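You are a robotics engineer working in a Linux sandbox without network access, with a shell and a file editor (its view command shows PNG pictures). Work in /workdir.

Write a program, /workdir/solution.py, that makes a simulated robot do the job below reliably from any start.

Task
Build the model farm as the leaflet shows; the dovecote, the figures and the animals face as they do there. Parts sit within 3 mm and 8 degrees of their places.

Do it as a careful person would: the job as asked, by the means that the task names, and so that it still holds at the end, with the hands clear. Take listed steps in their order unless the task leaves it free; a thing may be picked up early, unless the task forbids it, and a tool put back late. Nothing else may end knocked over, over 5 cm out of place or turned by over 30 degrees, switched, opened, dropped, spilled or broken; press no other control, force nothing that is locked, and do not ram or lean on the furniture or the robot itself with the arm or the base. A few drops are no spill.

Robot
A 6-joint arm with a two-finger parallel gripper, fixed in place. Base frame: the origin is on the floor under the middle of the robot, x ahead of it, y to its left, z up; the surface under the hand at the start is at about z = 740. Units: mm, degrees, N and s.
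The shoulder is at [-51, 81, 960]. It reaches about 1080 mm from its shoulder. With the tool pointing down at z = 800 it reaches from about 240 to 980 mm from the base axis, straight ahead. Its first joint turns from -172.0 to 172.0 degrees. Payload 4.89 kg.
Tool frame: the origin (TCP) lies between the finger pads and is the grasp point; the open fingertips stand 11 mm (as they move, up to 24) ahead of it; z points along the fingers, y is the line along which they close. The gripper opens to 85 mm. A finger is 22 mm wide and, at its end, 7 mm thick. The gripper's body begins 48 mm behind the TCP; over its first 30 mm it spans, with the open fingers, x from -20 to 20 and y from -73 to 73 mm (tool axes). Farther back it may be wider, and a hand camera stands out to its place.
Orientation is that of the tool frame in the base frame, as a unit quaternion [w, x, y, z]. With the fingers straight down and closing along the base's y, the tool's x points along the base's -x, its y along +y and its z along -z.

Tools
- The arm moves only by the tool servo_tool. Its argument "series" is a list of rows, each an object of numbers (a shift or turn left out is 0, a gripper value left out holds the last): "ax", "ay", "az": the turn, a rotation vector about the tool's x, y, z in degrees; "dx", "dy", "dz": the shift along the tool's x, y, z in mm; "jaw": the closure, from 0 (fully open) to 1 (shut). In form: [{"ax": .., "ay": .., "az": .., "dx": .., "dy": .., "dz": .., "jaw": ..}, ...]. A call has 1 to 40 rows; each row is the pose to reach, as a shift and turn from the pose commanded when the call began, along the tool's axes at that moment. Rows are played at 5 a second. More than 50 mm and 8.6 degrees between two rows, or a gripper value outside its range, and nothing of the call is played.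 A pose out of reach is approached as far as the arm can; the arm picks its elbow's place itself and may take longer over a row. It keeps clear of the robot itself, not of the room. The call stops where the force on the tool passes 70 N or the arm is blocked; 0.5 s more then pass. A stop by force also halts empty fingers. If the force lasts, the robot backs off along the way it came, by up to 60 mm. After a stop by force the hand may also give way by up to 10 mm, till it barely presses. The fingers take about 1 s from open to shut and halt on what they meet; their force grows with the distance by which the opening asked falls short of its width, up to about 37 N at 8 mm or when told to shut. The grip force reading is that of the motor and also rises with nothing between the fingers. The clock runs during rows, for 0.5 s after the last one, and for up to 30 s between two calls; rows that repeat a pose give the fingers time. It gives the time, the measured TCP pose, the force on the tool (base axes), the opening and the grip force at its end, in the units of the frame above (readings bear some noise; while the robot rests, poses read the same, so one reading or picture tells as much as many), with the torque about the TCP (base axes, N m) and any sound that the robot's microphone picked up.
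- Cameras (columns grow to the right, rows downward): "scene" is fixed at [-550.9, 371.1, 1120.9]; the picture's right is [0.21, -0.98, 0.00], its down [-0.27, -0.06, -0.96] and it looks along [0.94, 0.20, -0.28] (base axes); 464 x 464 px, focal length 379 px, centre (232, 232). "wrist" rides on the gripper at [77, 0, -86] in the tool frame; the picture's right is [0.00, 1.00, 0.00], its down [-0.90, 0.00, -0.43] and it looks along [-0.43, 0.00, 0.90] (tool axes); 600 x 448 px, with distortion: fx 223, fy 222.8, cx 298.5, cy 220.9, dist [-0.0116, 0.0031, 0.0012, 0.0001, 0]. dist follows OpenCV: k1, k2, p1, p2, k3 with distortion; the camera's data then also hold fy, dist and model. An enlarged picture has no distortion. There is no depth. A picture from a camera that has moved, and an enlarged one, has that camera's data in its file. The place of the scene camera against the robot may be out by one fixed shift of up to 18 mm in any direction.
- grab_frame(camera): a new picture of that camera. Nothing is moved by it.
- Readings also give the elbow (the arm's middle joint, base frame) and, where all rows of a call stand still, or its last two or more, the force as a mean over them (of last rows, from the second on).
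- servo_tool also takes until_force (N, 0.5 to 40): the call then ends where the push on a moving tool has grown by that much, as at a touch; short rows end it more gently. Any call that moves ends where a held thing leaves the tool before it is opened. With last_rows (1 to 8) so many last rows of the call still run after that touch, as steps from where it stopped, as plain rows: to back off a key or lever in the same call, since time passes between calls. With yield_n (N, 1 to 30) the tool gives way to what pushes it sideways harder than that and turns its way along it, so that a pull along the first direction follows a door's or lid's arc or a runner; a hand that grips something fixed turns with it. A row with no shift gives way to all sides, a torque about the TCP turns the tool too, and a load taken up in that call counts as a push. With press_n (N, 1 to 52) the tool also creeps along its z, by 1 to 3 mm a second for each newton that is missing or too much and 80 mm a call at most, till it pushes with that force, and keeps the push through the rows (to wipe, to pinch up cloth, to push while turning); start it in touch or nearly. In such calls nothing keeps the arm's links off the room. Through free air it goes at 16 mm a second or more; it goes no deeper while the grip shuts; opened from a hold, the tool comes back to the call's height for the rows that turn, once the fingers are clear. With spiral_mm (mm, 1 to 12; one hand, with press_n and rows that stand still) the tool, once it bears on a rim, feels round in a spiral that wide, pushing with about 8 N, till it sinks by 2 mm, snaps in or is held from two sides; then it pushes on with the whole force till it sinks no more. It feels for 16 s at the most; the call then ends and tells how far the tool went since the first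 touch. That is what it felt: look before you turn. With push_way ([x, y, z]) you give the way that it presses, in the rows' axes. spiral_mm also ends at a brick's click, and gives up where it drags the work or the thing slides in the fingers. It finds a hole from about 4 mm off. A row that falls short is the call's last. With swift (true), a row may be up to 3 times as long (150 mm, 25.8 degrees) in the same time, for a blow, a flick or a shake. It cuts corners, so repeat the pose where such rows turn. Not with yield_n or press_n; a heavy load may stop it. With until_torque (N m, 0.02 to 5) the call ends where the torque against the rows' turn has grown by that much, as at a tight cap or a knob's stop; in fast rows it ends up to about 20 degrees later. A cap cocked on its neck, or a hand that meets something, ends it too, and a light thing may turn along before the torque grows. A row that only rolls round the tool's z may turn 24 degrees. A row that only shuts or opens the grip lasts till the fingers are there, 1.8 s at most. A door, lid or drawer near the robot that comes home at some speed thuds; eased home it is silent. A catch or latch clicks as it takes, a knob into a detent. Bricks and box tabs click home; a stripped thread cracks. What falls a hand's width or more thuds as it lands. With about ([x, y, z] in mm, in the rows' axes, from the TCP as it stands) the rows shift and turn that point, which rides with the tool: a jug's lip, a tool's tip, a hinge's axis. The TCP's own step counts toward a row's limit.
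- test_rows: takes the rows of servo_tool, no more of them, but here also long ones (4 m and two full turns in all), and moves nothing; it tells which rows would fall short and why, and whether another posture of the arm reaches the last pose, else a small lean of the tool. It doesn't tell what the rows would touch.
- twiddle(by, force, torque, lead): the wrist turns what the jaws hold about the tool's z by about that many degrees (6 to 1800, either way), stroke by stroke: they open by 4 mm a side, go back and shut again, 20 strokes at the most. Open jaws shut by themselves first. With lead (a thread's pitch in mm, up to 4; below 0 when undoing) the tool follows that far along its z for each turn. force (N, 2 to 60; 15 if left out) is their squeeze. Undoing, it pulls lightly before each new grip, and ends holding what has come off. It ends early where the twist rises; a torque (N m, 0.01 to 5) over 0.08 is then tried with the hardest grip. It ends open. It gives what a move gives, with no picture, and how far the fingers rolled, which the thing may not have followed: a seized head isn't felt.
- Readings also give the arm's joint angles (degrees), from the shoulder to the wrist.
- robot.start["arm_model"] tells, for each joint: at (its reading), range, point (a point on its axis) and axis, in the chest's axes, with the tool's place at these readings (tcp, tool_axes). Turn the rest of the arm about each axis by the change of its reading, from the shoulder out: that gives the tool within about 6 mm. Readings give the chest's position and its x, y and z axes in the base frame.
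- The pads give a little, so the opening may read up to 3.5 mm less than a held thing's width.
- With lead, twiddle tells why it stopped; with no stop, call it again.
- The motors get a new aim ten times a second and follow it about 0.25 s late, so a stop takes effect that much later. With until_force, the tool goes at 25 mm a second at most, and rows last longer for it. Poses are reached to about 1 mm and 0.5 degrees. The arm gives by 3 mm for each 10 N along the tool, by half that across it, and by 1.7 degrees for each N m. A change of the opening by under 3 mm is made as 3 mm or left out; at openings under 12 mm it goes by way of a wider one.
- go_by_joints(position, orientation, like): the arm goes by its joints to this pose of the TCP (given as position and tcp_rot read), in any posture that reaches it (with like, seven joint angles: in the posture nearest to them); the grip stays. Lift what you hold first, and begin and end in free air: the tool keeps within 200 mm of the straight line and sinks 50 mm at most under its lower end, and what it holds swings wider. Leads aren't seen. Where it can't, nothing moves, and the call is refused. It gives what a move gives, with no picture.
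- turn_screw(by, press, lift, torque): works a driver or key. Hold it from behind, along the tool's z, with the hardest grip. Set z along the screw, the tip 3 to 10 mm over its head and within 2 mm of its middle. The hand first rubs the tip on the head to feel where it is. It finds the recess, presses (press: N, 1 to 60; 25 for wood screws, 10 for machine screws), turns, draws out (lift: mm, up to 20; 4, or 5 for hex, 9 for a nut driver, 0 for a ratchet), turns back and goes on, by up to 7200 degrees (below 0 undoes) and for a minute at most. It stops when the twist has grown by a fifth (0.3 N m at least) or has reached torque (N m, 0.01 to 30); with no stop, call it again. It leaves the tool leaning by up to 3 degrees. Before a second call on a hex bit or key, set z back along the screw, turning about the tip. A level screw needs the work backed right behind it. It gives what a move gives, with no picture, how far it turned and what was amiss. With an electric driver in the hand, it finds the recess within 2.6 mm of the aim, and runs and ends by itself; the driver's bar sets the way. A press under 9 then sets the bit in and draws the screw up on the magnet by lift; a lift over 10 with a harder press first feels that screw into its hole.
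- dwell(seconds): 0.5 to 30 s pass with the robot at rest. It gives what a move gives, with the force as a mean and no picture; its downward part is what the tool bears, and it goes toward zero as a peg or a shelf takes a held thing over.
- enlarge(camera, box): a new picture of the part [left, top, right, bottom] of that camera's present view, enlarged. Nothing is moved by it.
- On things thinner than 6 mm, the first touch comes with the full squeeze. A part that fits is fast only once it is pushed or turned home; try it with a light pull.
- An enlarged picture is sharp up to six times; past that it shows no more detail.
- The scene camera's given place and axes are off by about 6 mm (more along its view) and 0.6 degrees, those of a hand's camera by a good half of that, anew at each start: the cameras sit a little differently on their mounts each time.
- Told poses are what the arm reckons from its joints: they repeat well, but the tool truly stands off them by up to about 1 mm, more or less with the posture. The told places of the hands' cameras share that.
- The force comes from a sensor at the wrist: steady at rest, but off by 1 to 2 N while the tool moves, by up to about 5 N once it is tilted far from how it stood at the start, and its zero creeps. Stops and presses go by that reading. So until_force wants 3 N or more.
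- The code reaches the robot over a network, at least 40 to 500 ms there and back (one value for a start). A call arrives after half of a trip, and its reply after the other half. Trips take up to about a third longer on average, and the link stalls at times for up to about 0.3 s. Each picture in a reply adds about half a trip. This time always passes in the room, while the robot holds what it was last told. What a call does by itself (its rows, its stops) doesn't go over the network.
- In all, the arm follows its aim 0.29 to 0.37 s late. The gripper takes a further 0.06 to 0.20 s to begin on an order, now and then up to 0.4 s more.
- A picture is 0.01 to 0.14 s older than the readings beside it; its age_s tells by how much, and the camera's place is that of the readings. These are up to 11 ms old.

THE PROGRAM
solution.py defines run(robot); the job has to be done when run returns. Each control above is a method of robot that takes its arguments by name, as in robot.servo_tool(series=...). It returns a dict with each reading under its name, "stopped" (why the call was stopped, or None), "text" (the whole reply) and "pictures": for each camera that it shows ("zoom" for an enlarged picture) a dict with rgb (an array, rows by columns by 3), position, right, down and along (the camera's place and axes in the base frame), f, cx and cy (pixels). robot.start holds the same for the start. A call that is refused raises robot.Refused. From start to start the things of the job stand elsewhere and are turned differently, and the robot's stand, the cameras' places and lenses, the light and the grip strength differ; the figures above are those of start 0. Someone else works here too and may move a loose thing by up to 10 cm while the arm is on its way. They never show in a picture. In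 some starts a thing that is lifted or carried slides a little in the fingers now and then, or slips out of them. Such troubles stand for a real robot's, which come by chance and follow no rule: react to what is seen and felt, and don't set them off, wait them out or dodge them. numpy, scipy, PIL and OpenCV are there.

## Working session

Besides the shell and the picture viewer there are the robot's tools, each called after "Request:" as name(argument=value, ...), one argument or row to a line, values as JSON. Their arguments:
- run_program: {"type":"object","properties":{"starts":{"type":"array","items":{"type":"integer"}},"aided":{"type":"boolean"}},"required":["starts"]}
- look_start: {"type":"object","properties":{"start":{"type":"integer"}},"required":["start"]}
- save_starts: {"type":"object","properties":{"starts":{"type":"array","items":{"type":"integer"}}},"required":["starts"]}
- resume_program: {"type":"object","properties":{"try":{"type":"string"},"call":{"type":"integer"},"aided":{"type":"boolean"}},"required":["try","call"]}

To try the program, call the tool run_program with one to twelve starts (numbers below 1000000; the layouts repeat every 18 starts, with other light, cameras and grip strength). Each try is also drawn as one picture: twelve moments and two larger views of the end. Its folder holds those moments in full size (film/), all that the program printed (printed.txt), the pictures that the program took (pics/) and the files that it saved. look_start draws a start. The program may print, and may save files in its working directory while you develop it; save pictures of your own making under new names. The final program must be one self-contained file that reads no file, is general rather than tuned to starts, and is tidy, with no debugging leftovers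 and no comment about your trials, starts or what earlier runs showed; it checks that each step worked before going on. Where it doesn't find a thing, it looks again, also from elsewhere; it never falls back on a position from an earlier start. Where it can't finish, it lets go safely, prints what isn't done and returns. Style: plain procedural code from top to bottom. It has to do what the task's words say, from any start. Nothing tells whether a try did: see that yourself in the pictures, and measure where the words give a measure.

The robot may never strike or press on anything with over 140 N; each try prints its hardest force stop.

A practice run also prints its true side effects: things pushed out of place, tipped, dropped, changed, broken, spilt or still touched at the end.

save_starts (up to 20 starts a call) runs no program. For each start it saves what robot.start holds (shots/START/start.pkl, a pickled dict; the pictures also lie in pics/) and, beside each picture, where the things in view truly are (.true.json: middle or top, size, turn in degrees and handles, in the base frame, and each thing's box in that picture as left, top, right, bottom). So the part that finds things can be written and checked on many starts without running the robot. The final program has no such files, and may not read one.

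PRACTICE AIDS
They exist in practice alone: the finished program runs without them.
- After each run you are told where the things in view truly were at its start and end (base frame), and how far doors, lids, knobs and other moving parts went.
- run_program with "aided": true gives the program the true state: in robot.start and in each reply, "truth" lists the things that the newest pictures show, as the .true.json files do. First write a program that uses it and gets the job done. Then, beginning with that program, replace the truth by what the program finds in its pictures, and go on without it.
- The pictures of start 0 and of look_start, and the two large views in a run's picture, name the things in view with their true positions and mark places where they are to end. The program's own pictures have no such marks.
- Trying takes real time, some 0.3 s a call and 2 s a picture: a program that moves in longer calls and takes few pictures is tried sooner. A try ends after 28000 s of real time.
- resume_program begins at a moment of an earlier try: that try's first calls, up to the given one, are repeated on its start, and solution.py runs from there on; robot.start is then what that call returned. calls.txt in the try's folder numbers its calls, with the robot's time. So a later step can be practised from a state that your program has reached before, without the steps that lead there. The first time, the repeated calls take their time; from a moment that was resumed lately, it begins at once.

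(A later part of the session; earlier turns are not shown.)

```bash
cd /workdir/dev; cat src/b_parts.py src/c_kinds.py
```

```text
# ------------------------------------------------------------------------------------------------------------ shapes

(OCHRE, WALNUT, TILE, STONE, RECESS, BRASS, LEAF, MOSS, GREY, WHITE, BLACK, BLUE, RED, CLOAK, STRAW, LILAC,
 GRASS, WOOD) = range(18)
TABLE, TRAY_TOP, SOCKET_FLOOR, PLATE_TOP = -12, 9, 10, 20
TABLE_HEIGHT = 740  # above the floor


def long_wall():
    return [box(OCHRE, (130, 12, 75))]


def short_wall():
    pieces = [box(OCHRE, (12, 38, 75))]
    for side in (-1, 1):
        pieces += [box(BLACK, (.8, 12, 18.4), (side * 6.1, 0, 36.9))]
        pieces += [box(BLUE, (1.0, 7.2, 20.2), (side * 5.8, y, 36.3)) for y in (-9.5, 9.5)]
    return pieces


def post():
    return [box(WALNUT, (14, 14, 63)), lathe(STRAW, [(3.1, 62), (3.0, 70.6), (1.9, 73)])]


def beam():
    return [box(WALNUT, (140, 18, 12))] + [opening(BLACK, 7, (x, 0, z)) for x in (-59, 59) for z in (0, 12)]


def barn_roof():
    return [box(WALNUT, (104, 56, 7)), box(WALNUT, (150, 106, 3.9), (0, 0, 7.4)), gable(TILE, 150, 106, 10.5, 33.4),
            box(OCHRE, (18, 18, 30), (0, 0, 24)), opening(BLACK, (12.0, 12.0), (0, 0, 54))]


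def dovecote_foot():
    return [box(STONE, (48, 48, 60)), opening(RECESS, (32.9, 33.1), (0, 0, 60)), arch(BLUE, 0, -24, 18.2, 10.4, 43.9)]


def dovecote_loft():
    return ([box(STONE, (32, 32, 9)), box(STONE, (48, 48, 42), (0, 0, 8)), opening(RECESS, (33, 33), (0, 0, 50)),
             box(LEAF, (42, 1, 5.3), (0, -23.9, 16.6))] + [arch(BLACK, x, -24, 8, 23.5, 36) for x in (-13, 0, 13)])


def dovecote_roof():
    slopes = np.vstack([box(TILE, (56, 56, 10.5), (0, 0, 8.5))[1], box(TILE, (16, 16, 1), (0, 0, 34.1))[1]])
    return [box(TILE, (32, 32, 9)), hull(TILE, slopes), box(TILE, (16, 16, 13), (0, 0, 34)),
            opening(BLACK, 7.2, (0, 0, 47))]


def finial():
    return [lathe(BRASS, [(2.1, 0), (2.7, 1), (3.0, 13)]), lathe(BRASS, [(7, 12.0), (7, 22.1), (2.5, 25.5)]),
            egg(BRASS, (0, 0, 29.0), (4.4, 4.5, 4.4)), lathe(BRASS, [(1.7, 31), (.5, 42)], sides=12)]


def well():
    return [box(STONE, (38, 38, 32)), opening(BLACK, 16.1, (0, 0, 32))] + [opening(BLACK, 5.8, (x, 0, 32)) for x in (-13.9, 14.0)]


def canopy():
    return ([lathe(BLACK, [(1.5, 0), (2.2, 1.5), (2.2, 42)], (x, 0, 0), 12) for x in (-14.0, 14.0)]
            + [rod(WALNUT, (-13, 0, 31.3), (13, 0, 31.2), 2.7), box(WALNUT, (37.1, 16.8, 9), (0, 0, 40.6)),
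               gable(TILE, 40, 22, 49.4, 57)])


def cypress():
    return [box(WALNUT, (16, 16, 12.3)),
            lathe(LEAF, [(7.4, 11.3), (11.0, 20), (12.6, 32), (12.4, 50), (10.1, 70), (6.8, 90), (.8, 110)], sides=12)]


def donkey():
    pieces = [box(MOSS, (48, 18, 11.7)), egg(GREY, (-1.8, 0, 36.8), (19.4, 8.6, 8.5)),
              rod(GREY, (11.8, 0, 39.9), (18.3, 0, 50.2), 4.2), egg(BLACK, (22.8, 0, 49.9), (7.1, 4.2, 4.3), 20)]
    for side in (-1, 1):
        pieces += [rod(GREY, (x, side * 4.2, 9), (x, side * 3.9, 32), 2.0) for x in (-14.1, 9.7)]
        pieces += [rod(BLACK, (18.3, side * 2, 52), (17.3, side * 3.5, 60.1), 1.3)]
    return pieces


def sheep():
    pieces = [box(MOSS, (32, 18, 12.2)), egg(WHITE, (-2.1, 0, 29.0), (12.9, 8.6, 8.5)),
              rod(WHITE, (7.0, 0, 31), (11.8, 0, 37.8), 4.1), egg(BLACK, (15.0, 0, 37.7), (7.2, 4.3, 4.3), 20)]
    for side in (-1, 1):
        pieces += [rod(BLACK, (x, side * 4.0, 11), (x, side * 4.1, 25), 2.1) for x in (-9.8, 6.5)]
        pieces += [rod(BLACK, (12.0, side * 2, 40.3), (11, side * 6.7, 41), 1.3)]
    return pieces


def figure(dress, hat, extras):
    pieces = [box(MOSS, (22, 22, 12.0)), lathe(dress, [(10.5, 11), (8.5, 46.0), (4.0, 52.0)]),
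              egg(STRAW, (0, 0, 56.5), (5.5, 5.5, 5.5)), lathe(hat, [(9.5, 61.0), (9.5, 62.5)]),
              lathe(hat, [(5.0, 62), (4.6, 68.0)])]
    for side in (-1, 1):
        pieces += [rod(dress, (side * 8.0, 0, 47.5), (side * 10.6, -2.0, 37.5), 2.5),
                   rod(dress, (side * 10.6, -2.0, 37.5), (side * 4.5, -8.5, 34.0), 2.3)]
    return pieces + extras


def shepherd():
    return figure(CLOAK, BLACK, [rod(STRAW, (7.1, -10.8, 11), (6.9, -10.6, 64), 1)])


def flower_seller():
    apron = [(x, y + dy, z) for x in (-5.6, 5.5) for y, z in ((-10.7, 13.4), (-10.9, 33)) for dy in (0, 2)]
    lavender = [(x, y, z) for w, z in ((0.9, 30), (6.4, 47)) for x in (-w, w) for y in (-12.0, -10)]
    return figure(RED, STRAW, [hull(OCHRE, apron), hull(LILAC, lavender)])


def hen_keeper():
    return figure(WHITE, BLUE, [egg(STRAW, (0, -8.8, 39.8), (5.1, 4.0, 6.3)), box(RED, (8.0, 1.8, 4.0), (0, -9.1, 47.1))])


def bulk(build):
    """What the fingers feel of a part; for the finely shaped ones it is plainer than their looks."""
    pieces = build()
    if build in (donkey, sheep):
        half, top = (24, 56) if build is donkey else (16, 42)
        profile = [(-.8 * half, 12), (-.8 * half, top * .84), (half - 7, top), (half, top), (half + 5, top * .89),
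                   (half + 5, top * .79), (.7 * half, 12)]
        return [pieces[0], hull(GREY, [(x, y, z) for x, z in profile for y in (-8.5, 8.5)])]
    if build is canopy:
        return pieces[:2] + [prism(TILE, 20, [(-11, 42), (11, 42), (-11, 49), (11, 49), (0, 57)])]
    if build in FIGURES:
        return [pieces[0], lathe(WHITE, [(10.4, 12), (9.6, 46)], sides=10), lathe(WHITE, [(7, 45), (7, 67)])]
    if build is cypress:
        return [pieces[0], lathe(LEAF, [(8, 12), (12.4, 30), (12.4, 48.5), (8.1, 82), (.4, 110)], sides=12)]
    if build is finial:
        return [pieces[0], lathe(BRASS, [(7, 12), (7, 22)]), lathe(BRASS, [(1.9, 21), (1.7, 42)])]
    return pieces[:1] if build is short_wall else pieces


FIGURES = (shepherd, flower_seller, hen_keeper)

# The plate's sockets: x, y and their size.
SOCKETS = [(-75, 70, 131, 13), (-134, 39, 13, 39), (-16, 39, 13, 39), (-134, -3, 15, 15), (-16, -3, 15, 15),
           (-75, 25, 49, 19), (50, -48, 39, 39), (80, 45, 49, 49), (27, 62, 17, 17), (132, 55, 17, 17),
           (-73, -60, 33, 19), (-127, -58, 23, 23), (-15, -58, 23, 23), (115, -52, 23, 23)]


def slab(material, *spans):
    return hull(material, list(itertools.product(*spans)))


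def plate():
    return ([slab(GRASS, (-160, 150), (-88, 88), (SOCKET_FLOOR, PLATE_TOP))]
            + [opening(BLACK, size, (x, y, PLATE_TOP)) for x, y, *size in SOCKETS])


def furniture():
    """The table, the work board, the plate, the two trays and the two holders."""
    return [slab(WOOD, (-570, 560), (-254, 550), (-40, TABLE)), slab(WOOD, (-425, 415), (-209, 119), (TABLE, 0)),
            slab(WOOD, (-160, 150), (-88, 88), (0, PLATE_TOP)), slab(WOOD, (-410, -185), (-25, 112), (0, TRAY_TOP)),
            slab(WOOD, (185, 403), (-90, 112), (0, TRAY_TOP)), slab(WOOD, (350, 410), (-155, -125), (0, 24)),
            slab(WOOD, (80, 110), (-180, -150), (0, 12))]


def leaflet():
    """The room that the leaflet on its stand may take."""
    return [hull(WHITE, [(x, y, z) for x in (-135, 440) for y, z in ((135, TABLE), (275, 280), (520, TABLE))])]


def finger_tip(gap):
    """How far the fingertips stand ahead of the TCP."""
    return np.sqrt(57.5 ** 2 - (gap / 2 - 5.7) ** 2) - 33.2


@functools.cache
def hand(gap):
    """The hand in the tool's frame, opened by gap. cloud samples all of it; front is what its camera can see of it."""
    h, t = gap / 2, finger_tip(gap)
    elbow = 62 + gap * .14
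    sides = [(11, [(h, t), (h + 7.3, t), (h, t - 38), (h + 7.3, t - 38)]),
             (12, [(h + 7, t - 7), (h + 13, t - 7), (h + 32, t - 46), (h + 32, t - 56), (h + 1, t - 50), (h + 1, t - 38)]),
             (19.5, [(h + 1, t - 39), (h + 14, t - 39), (h + 14, t - 48), (h + 1, t - 50), (7, -75), (20, -80)]),
             (14, [(h + 20, t - 46), (h + 32, t - 46), (elbow, -62), (elbow, -100), (20, -100)])]
    pieces = [prism(BLACK, depth, np.multiply(outline, (side, 1))) for depth, outline in sides for side in (-1, 1)]
    pieces += [prism(BLACK, 20, [(-16, -48), (16, -48), (42, -78), (-42, -78)]), lathe(BLACK, [(38, -78), (40, -190)]),
               box(BLACK, (35, 28, 52), (-37.5, 0, -112)), box(BLACK, (42, 14, 33), (55, 0, -125)),
               hull(BLACK, [(x, y, z) for y in (-14, 14) for x, z in ((64, -76), (87, -62), (98, -88), (73, -106))])]
    shape = solid(pieces)
    shape.front = solid(pieces[:10])
    edges = bare_samples(shape, [edge_samples(h, 4) for h in shape.hulls])
    faces = bare_samples(shape, [face_samples(h, 30) for h in shape.hulls])
    points = np.vstack([edges[:, 1:4], faces[faces[:, 6] > -.7, 1:4]])
    coarse = np.where(points[:, 2:] > t - 25, points // 4, points // 9 + 100)
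    points = np.vstack([shape.every, points[np.unique(coarse, axis=0, return_index=True)[1]]])
    shape.cloud = np.vstack([points[points[:, 2] > -130], lathe(BLACK, [(45, z) for z in (-145, -165, -190)])[1],
                             lathe(BLACK, [(r, z) for r in (70, 110, 150) for z in (-195, -290)], sides=12)[1]])
    return shape


# ------------------------------------------------------------------------------------------------------------- kinds

# For each shape: how many turns about its upright axis look alike, how deep it goes into its place, and the slots
# that the trays have for it.
KINDS = {long_wall: (2, 10, [(-275, 80)]), short_wall: (2, 10, [(-389.5, 80), (-389.5, 5)]),
         post: (4, 10, [(-325, 10), (-275, 10)]), donkey: (1, 10, [(-220, 10)]), beam: (2, 10, []),
         barn_roof: (2, 7, []), well: (2, 10, [(300, 65)]), dovecote_foot: (1, 10, [(220, 65)]), canopy: (2, 14, []),
         dovecote_loft: (1, 8, []), dovecote_roof: (4, 8, []), finial: (8, 12, []),
         cypress: (4, 10, [(375, 80), (375, 10)]), sheep: (1, 10, [(325, -70)]), shepherd: (1, 10, [(210, -20)]),
         flower_seller: (1, 10, [(265, -20)]), hen_keeper: (1, 10, [(320, -10)])}

# The leaflet's steps in their order: the shape, its place and the shapes that it is lined up with, if not the plate.
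STEPS = [(short_wall, (-134, 39, 10), []), (short_wall, (-16, 39, 10), []), (long_wall, (-75, 70, 10), []),
         (post, (-134, -3, 10), []), (post, (-16, -3, 10), []), (donkey, (-75, 25, 10), []),
         (beam, (-75, -3, 73), [post]), (barn_roof, (-75, 35, 78), []),
         (well, (50, -48, 10), []), (dovecote_foot, (80, 45, 10), []),
         (canopy, (50, -48, 28), [well]), (dovecote_loft, (80, 45, 62), [dovecote_foot]),
         (dovecote_roof, (80, 45, 104), [dovecote_loft]), (finial, (80, 45, 139), [dovecote_roof]),
         (cypress, (27, 62, 10), []), (cypress, (132, 55, 10), []), (sheep, (-73, -60, 10), []),
         (shepherd, (-127, -58, 10), []), (flower_seller, (-15, -58, 10), []), (hen_keeper, (115, -52, 10), [])]

SIGHTS = unit([p for p in itertools.product(range(-2, 3), repeat=3) if 2 in np.abs(p)])
SPOTS = 200


def resting_faces(shape, centre, tipping):
    """The directions that can point down with the shape at rest, even if it is tipped by so many degrees."""
    planes = ConvexHull(shape.every - centre).equations
    faces = []
    for normal in planes[np.argsort(-planes[:, 3]), :3]:
        rays = apply(turn_onto(Z, normal), [apply(turn(Z, a) @ turn(X, tipping), Z) for a in range(0, 360, 45)])
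        exits = planes[(rays @ planes[:, :3].T / -planes[:, 3]).argmax(1), :3]
        if (exits @ normal > .9995).all() and all(face @ normal < .99 for face in faces):
            faces.append(normal)
    return faces


def edges_seen(shape, eye):
    chosen = facing_edges(shape, eye)[0][:2 * SPOTS]
    return chosen[~hidden(shape, shape.rim.at[chosen], eye, -.05)]


def make_kind(build):
    folds, depth, slots = KINDS[build]
    shape, body = model(build()), model(bulk(build))
    centre = np.average([(c.min(0) + c.mean(0) * 2 + c.max(0)) / 4 for c in body.corners], 0, [h.area for h in body.hulls])
    spots, normals = shape.skin.at[:SPOTS], shape.skin.normal[:SPOTS]
    showing = np.array([np.maximum(normals @ way, 0) * ~hidden(shape, spots, 500 * way, -.05) for way in SIGHTS])
    lines = np.array([np.resize(edges_seen(shape, 500 * way), SPOTS) for way in SIGHTS])
    alike = [turn(Z, 360 * k / folds) for k in range(folds)]
    if build in (beam, long_wall):
        alike += [T @ pose(2 * shape.middle) @ turn(X, 180) for T in alike]
    play = [turn(X, lean) for lean in ((0, -3.5, 3.5, -7, 7) if build is canopy else (0,))]  # loose in its holes
    corners = body.every[ConvexHull(body.every).vertices]
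    carved = build in (donkey, sheep, cypress, *FIGURES)
    true = trimmed(shape, (shape.rim.piece == 0) | (RANDOM.random(len(shape.rim.at)) < (.15 if carved else 1)))
    marks = trimmed(shape, cdist(shape.rim.at * (-1, -1, 1), shape.rim.at).min(1) > 1.2) if folds == 1 else None
    return SimpleNamespace(build=build, name=build.__name__.replace("_", " "), shape=shape, body=body, true=true,
                           marks=marks, centre=centre, alike=alike, depth=depth, slots=slots, lines=lines,
                           showing=showing.astype(np.float32), corners=corners, play=play, grips=None,
                           cloud=np.vstack([corners, body.rim.at[:250], body.skin.at[:150]]),
                           lies=[-Z] + resting_faces(body, centre, 0), rests=resting_faces(body, centre, 4))


def make_parts(lawn):
    """One record for each part and one for each place; places are in the order of the steps."""
    kinds = {build: make_kind(build) for build in KINDS}
    parts = [SimpleNamespace(kind=kinds[build], pose=None, last=None, failed=[]) for build, _, _ in STEPS]
    places = []
    for build, at, bearers in STEPS:
        pieces = [(material, points + spot) for other, spot, _ in STEPS if other in bearers for material, points in other()]
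        near = np.linalg.norm((lawn.rim.at - at)[:, :2], axis=1) < 130
        seat = model(pieces, 1., 1e4) if bearers else trimmed(lawn, near)
        places.append(SimpleNamespace(kind=kinds[build], pose=pose(at), bearers=bearers, seat=seat, tries=0))
    return parts, places
```

```bash
cd /workdir/dev; cat odd.sh pt.sh show.py hc.py t17.py t20.py | head -120; ls /workdir/runs | tail -14
```

```text
#!/bin/bash
python sm.py "$@" | grep -v -P '^\d+ [a-z ]+ c\d+ w\d+ T[\d.]+ g[\d.]+ h[\d.]+( h[\d.]+ s[\d.na]+)? d-?[01]\.\d T(0\.[6-9]\d|1.00)$' | cut -c1-${W:-520}
#!/bin/bash
# pt.sh RUN [pattern]
grep -E "${2:-PLAN|there|gripped|held|seat|miss|down|spiral|no plan|slide|choose}" /workdir/runs/$1/trace.txt | sed -E 's/ real [0-9]+ cpu [0-9]+//; s/  +/ /g' | cut -c1-190
from lib import *
ims=[]
for n in sys.argv[1:]:
    if '_' in n: run=n; continue
    v=loadv(run,int(n)); im=fitbox(v.rgb[::-1,::-1,::-1].copy(),480,360); cv2.putText(im,run[9:]+':'+n,(5,20),0,.6,(0,255,255),2); ims.append(im)
mont(ims,min(3,len(ims)),'m1.png')
from lib import *
import re
parts,places=make_parts(model(plate(),area=1e4)); K={p.kind.name:p.kind for p in parts}
NAME={'long wall':'long barn wall','short wall':'short barn wall','post':'barn post','beam':'barn beam','finial':'brass finial','well':'model well','cypress':'model cypress','donkey':'clay donkey','canopy':'well canopy','shepherd':'clay shepherd'}
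def cases(run):
    """one record per see_held call"""
    out=[]; placed=[]; cur=[]
    for l in open(f'/workdir/runs/{run}/trace.txt'):
        if l.startswith('  snap'): snap=int(l.split()[1])
        m=re.search(r'PLAN (.*) (True|False) (.*)',l)
        if m:
            if cur and cur[0].final: placed=placed+[(cur[0].kind,cur[0].to)]
            n=[float(x) for x in re.findall(r'-?\d+\.?\d*',m[3])]; k=K[m[1]]; cur=[]; final=m[2]=='True'; to=np.array(n[-3:])
        if '] held' in l:
            H=np.eye(4); H[:3]=np.array(eval(l.split('HELD')[1])).reshape(3,4); H[:3,:3]=Rotation.from_matrix(H[:3,:3]).as_matrix()
            n=[float(x) for x in re.findall(r'-?\d+\.?\d*',l.split('held')[1].split('HELD')[0])]
            c=SimpleNamespace(run=run,kind=k,prior=H,held=cur[0].held if cur else H,snap=snap,first=not cur,final=final,to=to,best=n[0] if n else 0,placed=[(a.shape,pose(b),.5) for a,b in placed if np.linalg.norm(b-to)>3],left=None)
            cur.append(c); out.append(c)
        if ('] down' in l or '] spiral' in l):
            for c in cur: c.left=float(l.split()[-1])
    return out
def truth_of(c,v):
    if not v.truth: return None
    T=v.tool@c.held; mid=apply(T,c.kind.body.middle)
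    ts=[t for t in v.truth if t['name']==NAME.get(c.kind.name,c.kind.name) or t['name'].endswith(c.kind.name)]
    if not ts: return None
    t=min(ts,key=lambda t:np.linalg.norm(t['centre']-mid))
    return (np.array(t['centre'])-mid)@v.tool[:3,:3],t['tilt']-angle(T[:3,2],Z) if abs(t['tilt']-angle(T[:3,2],Z))<90 else t['tilt']-angle(T[:3,2],-Z)
if __name__=='__main__':
  for run in sys.argv[1:]:
    row=[]
    for c in cases(run):
        v=loadv(run,c.snap); t=truth_of(c,v)
        if t is not None and (np.abs(t[0]).max()>1.7 or abs(t[1])>1.6): row.append(f"{c.kind.name}#{c.snap}{t[0].round(0).astype(int).tolist()}t{t[1]:.0f}")
    print(run,*row)
from hc import *
from t9 import overlay
ims=[]
for n in sys.argv[1:]:
    if '_' in n: run=n; C={c.snap:c for c in cases(run)}; continue
    c=C[int(n)]; v=loadv(run,int(n)); tool=inverse(v.farm)@v.tool
    T,sh=fit_pose(c.kind.true,tool@c.held,[v],c.placed,(1.5,1,.7,.5),(.7,.3,.1,.1,.15,.1),tool); print(n,sh,(inverse(tool)@T@inverse(c.held))[:3,3])
    ims.append(fitbox(overlay(v,c.kind,T,others=c.placed),400,620))
mont(ims,4,'m1.png')
from hc import *
for run in sys.argv[1:]:
    row=[]
    for c in cases(run):
        v=loadv(run,c.snap); t=truth_of(c,v)
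        if t is not None and c.first:
            g=-Z@v.tool[:3,:3]; row.append(f"{c.kind.name[:9]}[{t[0][0]:.1f},{t[0][2]:.1f}]"+(f"t{t[1]:.0f}" if abs(t[1])>1.4 else '')+(f"g{np.degrees(np.arctan2(g[0],g[2])):.0f}" if abs(g[0])>.1 else ''))
    print(run,*row)
021_start3
021_start9
022_start1804
022_start1806
022_start1807
022_start1808
022_start1809
022_start1810
023_start1807
023_start1810
023_start1811
023_start1812
023_start1813
023_start1815
```

View /workdir/runs/023_start1812/film.png

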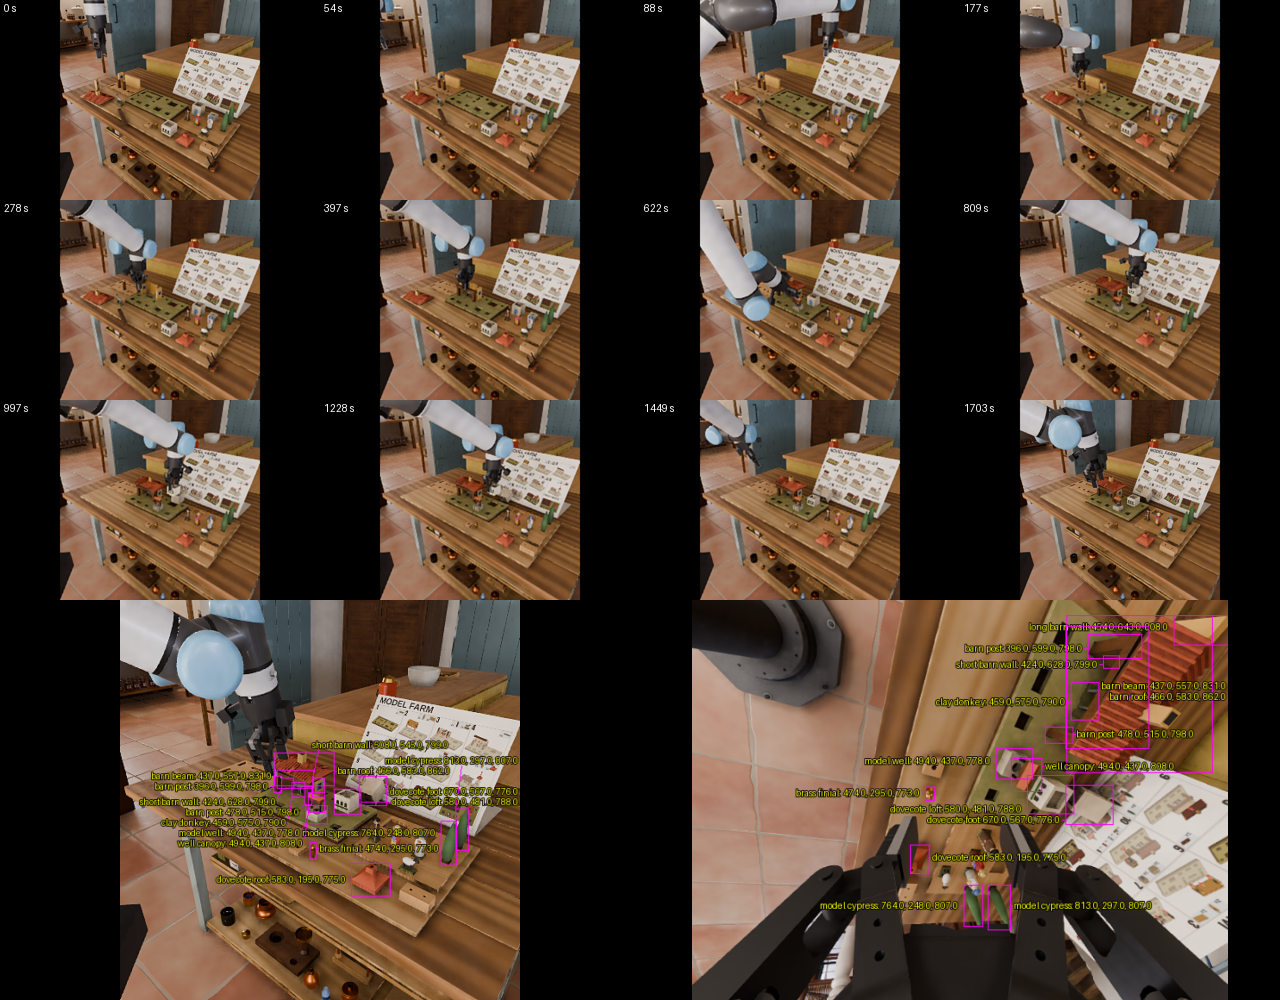

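```bash
cd /workdir/dev; W=700 ./odd.sh 023_start1812; python hc.py 023_start1812; python t20.py 023_start1812; grep -n "PLAN" /workdir/runs/023_start1812/trace.txt | cut -c1-230
```

```text
== 023_start1812
198 long wall c1 w12 T0.99 g12.0 h0.07 h0.03 s0.89 d26.7 PR26.6 d36.9 GA26.9 h0.05 h0.03 s0.83 d-0.2 T0.43
252 post c2 w14 T0.99 g14.0 h0.94 h0.92 s1.00 d8.5 PR0.5 T0.89
401 barn roof c3 w18 T0.84 g18.0 h0.73 h0.74 s0.97 d10.2 PR5.8 d12.2 GA5.2 h0.44 h0.47 s0.93 d0.7 T0.52
456 well c2 w38 T0.99 g38.0 H#212:0.71>0.99[-1,3,0d] h0.93 s1.00 d8.3 PR8.2 d12.6 GA2.6 h0.98 h0.95 s1.00 d6.9 SP0.0 T1.00
549 canopy HOP c27 w40 T0.97 g40.0 h0.92
622 dovecote loft c1 w48 T0.99 g48.0 h0.57 h0.36 s0.34 d33.1 PR32.6 d33.4 GA25.4 h0.69 h0.70 s0.36 d7.1 SP5.7 d8.0 GA0.0 h0.66 h0.70 s0.40 d7.1 d6.9 d7.0 d7.1 d7.3 d7.0 d6.9 d7.0 d7.2 d6.7 d7.2 d7.2 d6.9 d8.1 GA0.1 h0.66 h0.69 s0.40 d6.9 d7.0 d6.8 d7.1 d7.1 d7.0 d6.9 d7.2 d7.2 d6.7 d6.9 d7.0 d7.1 h0.71
881 dovecote loft c3 w48 T1.00 g48.0 h0.97 h1.00 s0.33 d5.8 PR5.6 d6.0 GA-2.0 h0.98 h0.99 s0.36 d6.0 SP4.3 d6.2 GA-1.8 h1.00 h0.99 s0.37 d6.0 d6.3 d6.2 d6.2 d6.1 d6.0 d6.0 d6.0 d6.3 d6.2 d6.2 d6.0 d6.2 d6.0 GA-2.0 h0.99 h1.00 s0.34 d6.1 d5.8 d5.9 d5.8 d6.0 d6.0 d6.1 d6.0 d6.0 d5.7 d5.5 d6.0 d5.8 H#506:0.44>1.00[0,5,-0d]
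1148 dovecote loft c3 w48 T1.00 g48.0 h0.97 h0.99 s0.36 d6.0 PR5.8 d6.1 GA-1.9 h0.97 h1.00 s0.38 d5.8 SP4.5 d-16.4 GA-24.4 h0.95 h0.98 s0.48 d-16.2 T0.35 <1258 lost long wall 0.24 0.16> <long wall 0.17 [-75. 70. 10.] t0 y0> <dovecote loft> <long wall 0.46F [117. 215. 214.] t88 y-121> <dovecote loft 0.59 [212. 146. 134.] t110 y-10> <1336 lost barn roof 0.35 0.67> <barn roof 0.48 [-75. 36. 78.] t0 y0> <long wall 0.18 [-76. 70. 10.] t0 y-0> <dovecote loft> <barn roof 0.47 [-75. 36. 158.] t89 y73> <long wall 0.40 [318. 122. 67.] t92 y58> <dovecote loft 0.38 [ 548. -269. 7.] t60 y-81> <1429 lost donkey 0.3 0.45> <1429 lost beam 0.34 1.12> <barn roof 0.52 [-75. 36. 78.] t0 y0> <long wall 0.25 [-75
023_start1812 long wall#101[23, 0, 0]t38 long wall#103[24, 0, -4]t36 long wall#111[24, 0, -4]t36 long wall#113[24, 0, -4]t36 barn roof#197[1, 0, 0]t3 barn roof#199[1, 1, -1]t3 well#212[-1, 0, 2]t2 well#214[0, 0, 2]t2 well#222[-1, 0, 2]t2 well#224[0, 1, 2]t1 dovecote loft#280[0, -1, 29]t3 dovecote loft#282[-1, 0, 27]t3 dovecote loft#290[0, 1, 27]t3 dovecote loft#292[0, 1, 28]t2 dovecote loft#300[-1, 1, 27]t4 dovecote loft#302[0, 1, 28]t2 dovecote loft#345[0, 1, 28]t4 dovecote loft#347[0, 1, 27]t2 dovecote loft#387[0, 1, 27]t3 dovecote loft#506[0, 0, 6]t-0
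023_start1812 short wal[0.9,-0.4] short wal[-0.2,1.5] long wall[22.6,-0.0]t38 post[-0.3,-0.0] post[0.7,0.5] donkey[-0.3,-0.6] beam[-0.0,0.2] barn roof[0.7,0.2] well[-0.6,1.9]t2 dovecote [-0.2,0.5] canopy[-0.0,-0.5]g-42 canopy[-0.7,0.8]g45 dovecote [0.0,29.0]t3 dovecote [-0.8,0.6] dovecote [-0.7,-0.5]
102:[103s real 177 cpu 33] PLAN short wall True 0.68 12 16 [ 0.   0.  44.3] y [1. 0. 0.] z [ 0. -0. -1.] from [-415.02  -93.75    0.01] to [-134.   39.   10.]
126:[161s real 222 cpu 34] PLAN short wall True 0.68 38 16 [ 0.    0.   42.74] y [0. 1. 0.] z [ 0.  0. -1.] from [-389.97   80.23    1.01] to [-16.  39.  10.]
150:[198s real 261 cpu 36] PLAN long wall True 0.75 12 16 [ 0.   0.  44.3] y [0. 1. 0.] z [ 0.  0. -1.] from [-274.94   80.35    0.97] to [-75.  70.  10.]
192:[252s real 325 cpu 39] PLAN post True 2.34 14 16 [-0.    0.   42.29] y [-0. -1. -0.] z [ 0.  0. -1.] from [-324.95   10.18    0.46] to [-134.   -3.   10.]
218:[293s real 369 cpu 40] PLAN post True 2.33 14 16 [ 0.    0.   42.29] y [-1. -0. -0.] z [ 0. -0. -1.] from [-274.94   10.24    0.63] to [-16.  -3.  10.]
242:[325s real 413 cpu 45] PLAN donkey True 6.49 17 16 [ 5.24  0.   72.53] y [-0. -1. -0.] z [ 0.  0. -1.] from [-159.09 -124.64    0.01] to [-75.  25.  10.]
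266:[366s real 459 cpu 47] PLAN beam True 3.02 18 16 [ 0.    0.   30.71] y [0. 1. 0.] z [ 0.  0. -1.] from [ -51.32 -199.07    0.09] to [-75.  -3.  73.]
290:[401s real 499 cpu 49] PLAN barn roof True 3.07 18 16 [ 0.    0.   57.29] y [0. 1. 0.] z [ 0.  0. -1.] from [-302.11 -162.91    0.  ] to [-75.  35.  78.]
331:[456s real 569 cpu 53] PLAN well True 1.52 38 16 [ 0.   -0.   39.82] y [-0. -1. -0.] z [ 0.  0. -1.] from [300.02  64.88   0.43] to [ 50. -48.  10.]
374:[516s real 660 cpu 57] PLAN dovecote foot True 0.92 48 16 [ 0.   -0.1  41.36] y [-0. -1. -0.] z [ 0.  0. -1.] from [220.04  64.89   0.32] to [80. 45. 10.]
398:[549s real 700 cpu 59] PLAN canopy False 27.36 40 16 [ 0.   25.83 37.7 ] y [-1. -0. -0.] z [ 0.   -0.87  0.5 ] from [ 402.63 -187.92   34.1 ] to [  -5.5  -131.22    1.83]
414:[584s real 734 cpu 60] PLAN canopy True 9.98 40 16 [-0.   17.11 61.26] y [1. 0. 0.] z [ 0.   -0.71 -0.71] from [  -5.27 -130.67    1.83] to [ 50. -48.  28.]
438:[622s real 787 cpu 63] PLAN dovecote loft True 1.08 48 16 [ 0.   -0.2  37.32] y [0. 1. 0.] z [ 0.  0. -1.] from [ 199.93 -150.03    0.02] to [80. 45. 62.]
609:[881s real 1179 cpu 67] PLAN dovecote loft True 2.57 48 16 [ 0.   -0.1  53.36] y [-0. -1. -0.] z [ 0.  0. -1.] from [  -0.92 -138.55    0.  ] to [80. 45. 62.]
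780:[1148s real 1513 cpu 68] PLAN dovecote loft True 3.0 48 16 [-11.    -0.2   37.32] y [-0. -1. -0.] z [ 0.  0. -1.] from [  -0.04 -138.97    0.  ] to [80. 45. 62.]
```

```bash
cd /workdir/dev; sed -n 150,191p /workdir/runs/023_start1812/trace.txt | sed -E 's/ real [0-9]+ cpu [0-9]+//; s/  +/ /g; s/HELD.*//' | cut -c1-210; sed -n 438,470p /workdir/runs/023_start1812/trace.txt | sed -E 's/ real [0-9]+ cpu [0-9]+//; s/  +/ /g; s/HELD.*//' | cut -c1-210; python show.py 023_start1812 101 103 113 280 282 290
```

```text
[198s] PLAN long wall True 0.75 12 16 [ 0. 0. 44.3] y [0. 1. 0.] z [ 0. 0. -1.] from [-274.94 80.35 0.97] to [-75. 70. 10.]
 mv t=204.7 at [-274.35 81.6 110.9 ] err [0.59 1.25 1.65] [0.03 0.36 0.03] F [ 0.11 0.47 -0.21] gap 28.0 0.0 
 snap 94
[205s] there long wall 0.99 [-0.2 -0.83 -0. ] [ 0.02 -0. -0.04]
 mv t=209.0 at [-275.69 79.26 48.6 ] err [-0.55 -0.23 -0.67] [-0.23 -0.02 0.1 ] F [0.35 0.35 0.2 ] gap 28.0 0.0 {'until_force': 5} 
 mv t=211.0 at [-275.48 79.19 44.8 ] err [-0.34 -0.31 -0.47] [-0.34 0.03 0.1 ] F [-0.16 0.46 -0.02] gap 28.0 0.0 {'until_force': 5} 
 mv t=212.9 at [-275.48 79.19 44.8 ] err [0. 0. 0.] [0. 0. 0.] F [-0.12 0.46 0.02] gap 12.0 25.7 {'jaw': 0} 
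[213s] gripped long wall True 12 12.0
 mv t=214.9 at [-275.83 79.12 64.6 ] err [-0.35 -0.07 -0.2 ] [0. 0. 0.] F [ 0.28 0.28 -1.1 ] gap 12.0 25.6 
 mv t=219.0 at [-76.01 70.51 99.1 ] err [-0.67 0.51 13.27] [-0.15 -0.09 0.13] F [-1.48 -2.98 24.48] gap 12.0 25.6 
 mv t=222.2 at [-75.44 70.51 85.3 ] err [-0.1 0.51 -0.53] [0.13 0.29 0.13] F [-1.88 -2.52 26.03] gap 12.0 26.1 
 snap 101
[222s] held long wall 0 0.07 0.09 [ 0. -0.01 0. ] [-0.01 -0.01 -0. ] 
 mv t=224.1 at [-74.66 70.15 82.3 ] err [0.67 0.14 9.47] [0.13 0.28 0.13] F [ 0.21 0.49 -1. ] gap 12.0 25.6 {'until_force': 4} stopped in row 3: the force on the tool changed by as much as was asked; the comman
 snap 103
[224s] held long wall 0 0.03 0.07 [ 0. -0.01 -0. ] [-0.01 0. -0. ] 
[224s] seat [0.89] [-0.13 -0.28 0. ] -0.0
 mv t=225.8 at [-75.44 69.37 83.3 ] err [ 0.02 -0.36 1. ] [0.12 0.28 0.12] F [ 0.07 0.64 -0.5 ] gap 12.0 25.6 
 mv t=227.7 at [-75.44 69.8 80.5 ] err [ 0.02 0.06 30.57] [ 0.17 -0.48 -0.45] F [0.21 0.35 0.3 ] gap 12.0 25.3 {'until_force': 4} stopped in row 6: the force on the tool changed by as much as was asked; the com
[228s] down 26.67
 mv t=229.6 at [-75.51 70.01 80.4 ] err [-0.07 0.21 -0.1 ] [-0.04 -0.11 0. ] F [ 0.07 -0.83 6.47] gap 12.0 25.9 {'press_n': 8, 'push_way': [0.0078, 0.0033, 1.0]} 
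[230s] press 26.57
 mv t=231.2 at [-75.3 69.94 91.5 ] err [ 0.16 0.09 -3.97] [ 0.01 0.03 -0. ] F [ 0.64 0.21 -0.9 ] gap 12.0 25.8 
 mv t=232.9 at [-72.26 72.7 90.8 ] err [-0.1 -0.48 -0.7 ] [0.09 0.18 0.13] F [ 0.21 0.49 -0.8 ] gap 12.0 26.0 
 mv t=234.2 at [-72.33 73.05 90.7 ] err [-0.18 -0.13 36.57] [0.09 0.18 0.13] F [0.28 0.42 0. ] gap 12.0 25.3 {'until_force': 4} stopped in row 3: the force on the tool changed by as much as was asked; the comma
[234s] down 36.87
[234s] gauge 26.87
 mv t=237.7 at [-75.16 69.52 112.3 ] err [ 0.17 -0.48 -0.4 ] [-0.12 0.27 0.03] F [ 0.28 0.42 -0.97] gap 12.0 26.0 
 snap 111
[238s] held long wall 0 0.05 0.09 [-0. 0.04 0. ] [ 0. 0. -0.03] 
 mv t=240.3 at [-75.02 70.08 99.6 ] err [ 0.31 0.12 -0.1 ] [-0.12 0.27 -0. ] F [ 0.25 0.6 -0.57] gap 12.0 26.2 {'until_force': 4} 
 snap 113
[240s] held long wall 0 0.03 0.07 [-0. -0.01 0. ] [-0. 0.01 0.01] 
[240s] seat [0.83] [-0.15 -0.07 -0.01] -0.0
 mv t=242.1 at [-75.02 70.08 99.6 ] err [0.45 0.18 0. ] [-0.12 0.28 0. ] F [ 0.49 0.35 -0.6 ] gap 12.0 25.9 
 mv t=248.1 at [-75.02 69.94 80.5 ] err [0.45 0.04 4.31] [-0.06 0.13 0. ] F [0.21 0.78 0.8 ] gap 12.0 25.7 {'until_force': 4} stopped in row 26: the force on the tool changed by as much as was asked; the comman
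[248s] down -0.19
 mv t=249.8 at [-75.09 69.87 80.6 ] err [0. 0. 0.] [0. 0. 0.] F [0.25 0.52 0.2 ] gap 18.0 0.1 {'jaw': np.int64(18)} 
 mv t=252.2 at [-76.01 69.23 125.5 ] err [-0.77 -0.28 -0.1 ] [0. 0. 0.] F [ 0.22 0.53 -0.28] gap 18.0 0.1 
 snap 118
[252s] plate [0.99] [-0.21 -0.21 -0. ] -0.09
[252s] there long wall 0.43 [-0.57 -0.6 -0.01] [ 0.05 -0.04 -0.13]
[622s] PLAN dovecote loft True 1.08 48 16 [ 0. -0.2 37.32] y [0. 1. 0.] z [ 0. 0. -1.] from [ 199.93 -150.03 0.02] to [80. 45. 62.]
 mv t=629.6 at [ 199.71 -149.74 83.6 ] err [-0.23 0.49 0.48] [-0.04 -0.11 -0.03] F [0.89 0.76 0.25] gap 64.0 0.1 
 snap 274
[630s] there dovecote loft 0.99 [-0.13 -0.58 -0.01] [ 0.01 -0.01 -0.12]
 mv t=633.1 at [ 199.92 -150.66 41.8 ] err [0.12 0.16 0.46] [-0.03 -0.1 -0.15] F [0.28 0.57 0.5 ] gap 64.0 0.1 {'until_force': 5} 
 mv t=635.4 at [ 199.92 -150.38 37.8 ] err [0.12 0.44 0.46] [-0.03 -0.1 -0.15] F [0.95 0.4 0.18] gap 64.0 0.1 {'until_force': 5} 
 mv t=637.2 at [ 199.85 -150.45 38. ] err [0. 0. 0.] [0. 0. 0.] F [1. 0.3 0.38] gap 48.0 25.8 {'jaw': 0} 
[637s] gripped dovecote loft True 48 48.0
 mv t=639.3 at [ 199.99 -150.59 58.1 ] err [ 0.14 -0.14 0.1 ] [0. 0. 0.] F [ 0.92 0.64 -0.1 ] gap 48.0 25.8 
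 mv t=642.5 at [ 80.19 45.84 135. ] err [0.15 1.04 5.02] [ 0.04 -0.41 -0.08] F [ 4.16 -2.47 10.8 ] gap 48.0 25.7 
 snap 280
[642s] held dovecote loft 0 0.57 0.59 [-0.38 -0.16 -0.05] [ 0.12 -0.45 -0.2 ] 
 mv t=644.5 at [ 79.56 46.19 133.8 ] err [-0.1 1.22 16.86] [ 0.1 -0.71 -0.28] F [0.85 0.57 0.1 ] gap 48.0 26.2 {'until_force': 4} stopped in row 3: the force on the tool changed by as much as was asked; the com
 snap 282
[644s] held dovecote loft 0 0.36 0.46 [-0.15 0.02 -0.03] [-0.1 0.16 -0.01] 
[644s] seat [0.34] [0. 0. 0.] 0.0
 mv t=646.3 at [ 79.84 44.49 134.2 ] err [ 0.33 -0.46 0.39] [-0.02 0.32 0.18] F [1.13 0.71 0. ] gap 48.0 25.9 
 mv t=647.9 at [ 79.7 43.93 133. ] err [ 0.19 -1.02 35.19] [-0.02 0.32 0.18] F [0.78 0.35 1.2 ] gap 48.0 26.3 {'until_force': 4} stopped in row 4: the force on the tool changed by as much as was asked; the comm
[648s] down 33.09
 mv t=649.8 at [ 79.77 44. 132.5 ] err [ 0.07 0.07 -0.5 ] [-0.06 0.15 -0.11] F [ 0.58 -1.47 7.01] gap 48.0 25.6 {'press_n': 8, 'push_way': [-0.0089, -0.0006, 1.0]} 
[650s] press 32.59
 mv t=651.4 at [ 79.63 44. 142.2 ] err [-0.09 0.05 -3.67] [-0.09 0.01 0.03] F [ 0.85 0.57 -0.3 ] gap 48.0 25.6 
 mv t=653.1 at [ 83.09 48.03 142.1 ] err [-0.13 0.05 -0.1 ] [-0.04 -0.01 0.03] F [ 0.35 0.21 -0.6 ] gap 48.0 26.2 
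 mv t=655.8 at [ 83.24 47.75 133.4 ] err [ 0.01 -0.24 30.92] [-0.04 -0.01 0.03] F [0.64 0.21 1.1 ] gap 48.0 25.5 {'until_force': 4} stopped in row 10: the force on the tool changed by as much as was asked; the 
[656s] down 33.42
[656s] gauge 25.42
 mv t=657.9 at [ 79.91 45.13 155.1 ] err [-0.09 0.33 -0.3 ] [-0.04 -0.01 0.03] F [ 0.87 0.57 -0.07] gap 48.0 25.8 
 snap 290
[658s] held dovecote loft 0 0.69 0.79 [0.91 0.14 0.25] [-0.09 -0.93 0.09] 
 mv t=660.5 at [ 81.04 44.56 142.9 ] err [ 0.13 -0.1 0.26] [0.09 0.21 0.12] F [ 0.81 0.7 -0.08] gap 48.0 25.8 {'until_force': 4} 
 snap 292
[660s] held dovecote loft 0 0.7 0.78 [0.47 0.09 0.19] [-0.1 -0.86 0.17] 
[660s] seat [0.36] [0. 0. 0.] 0.0
```

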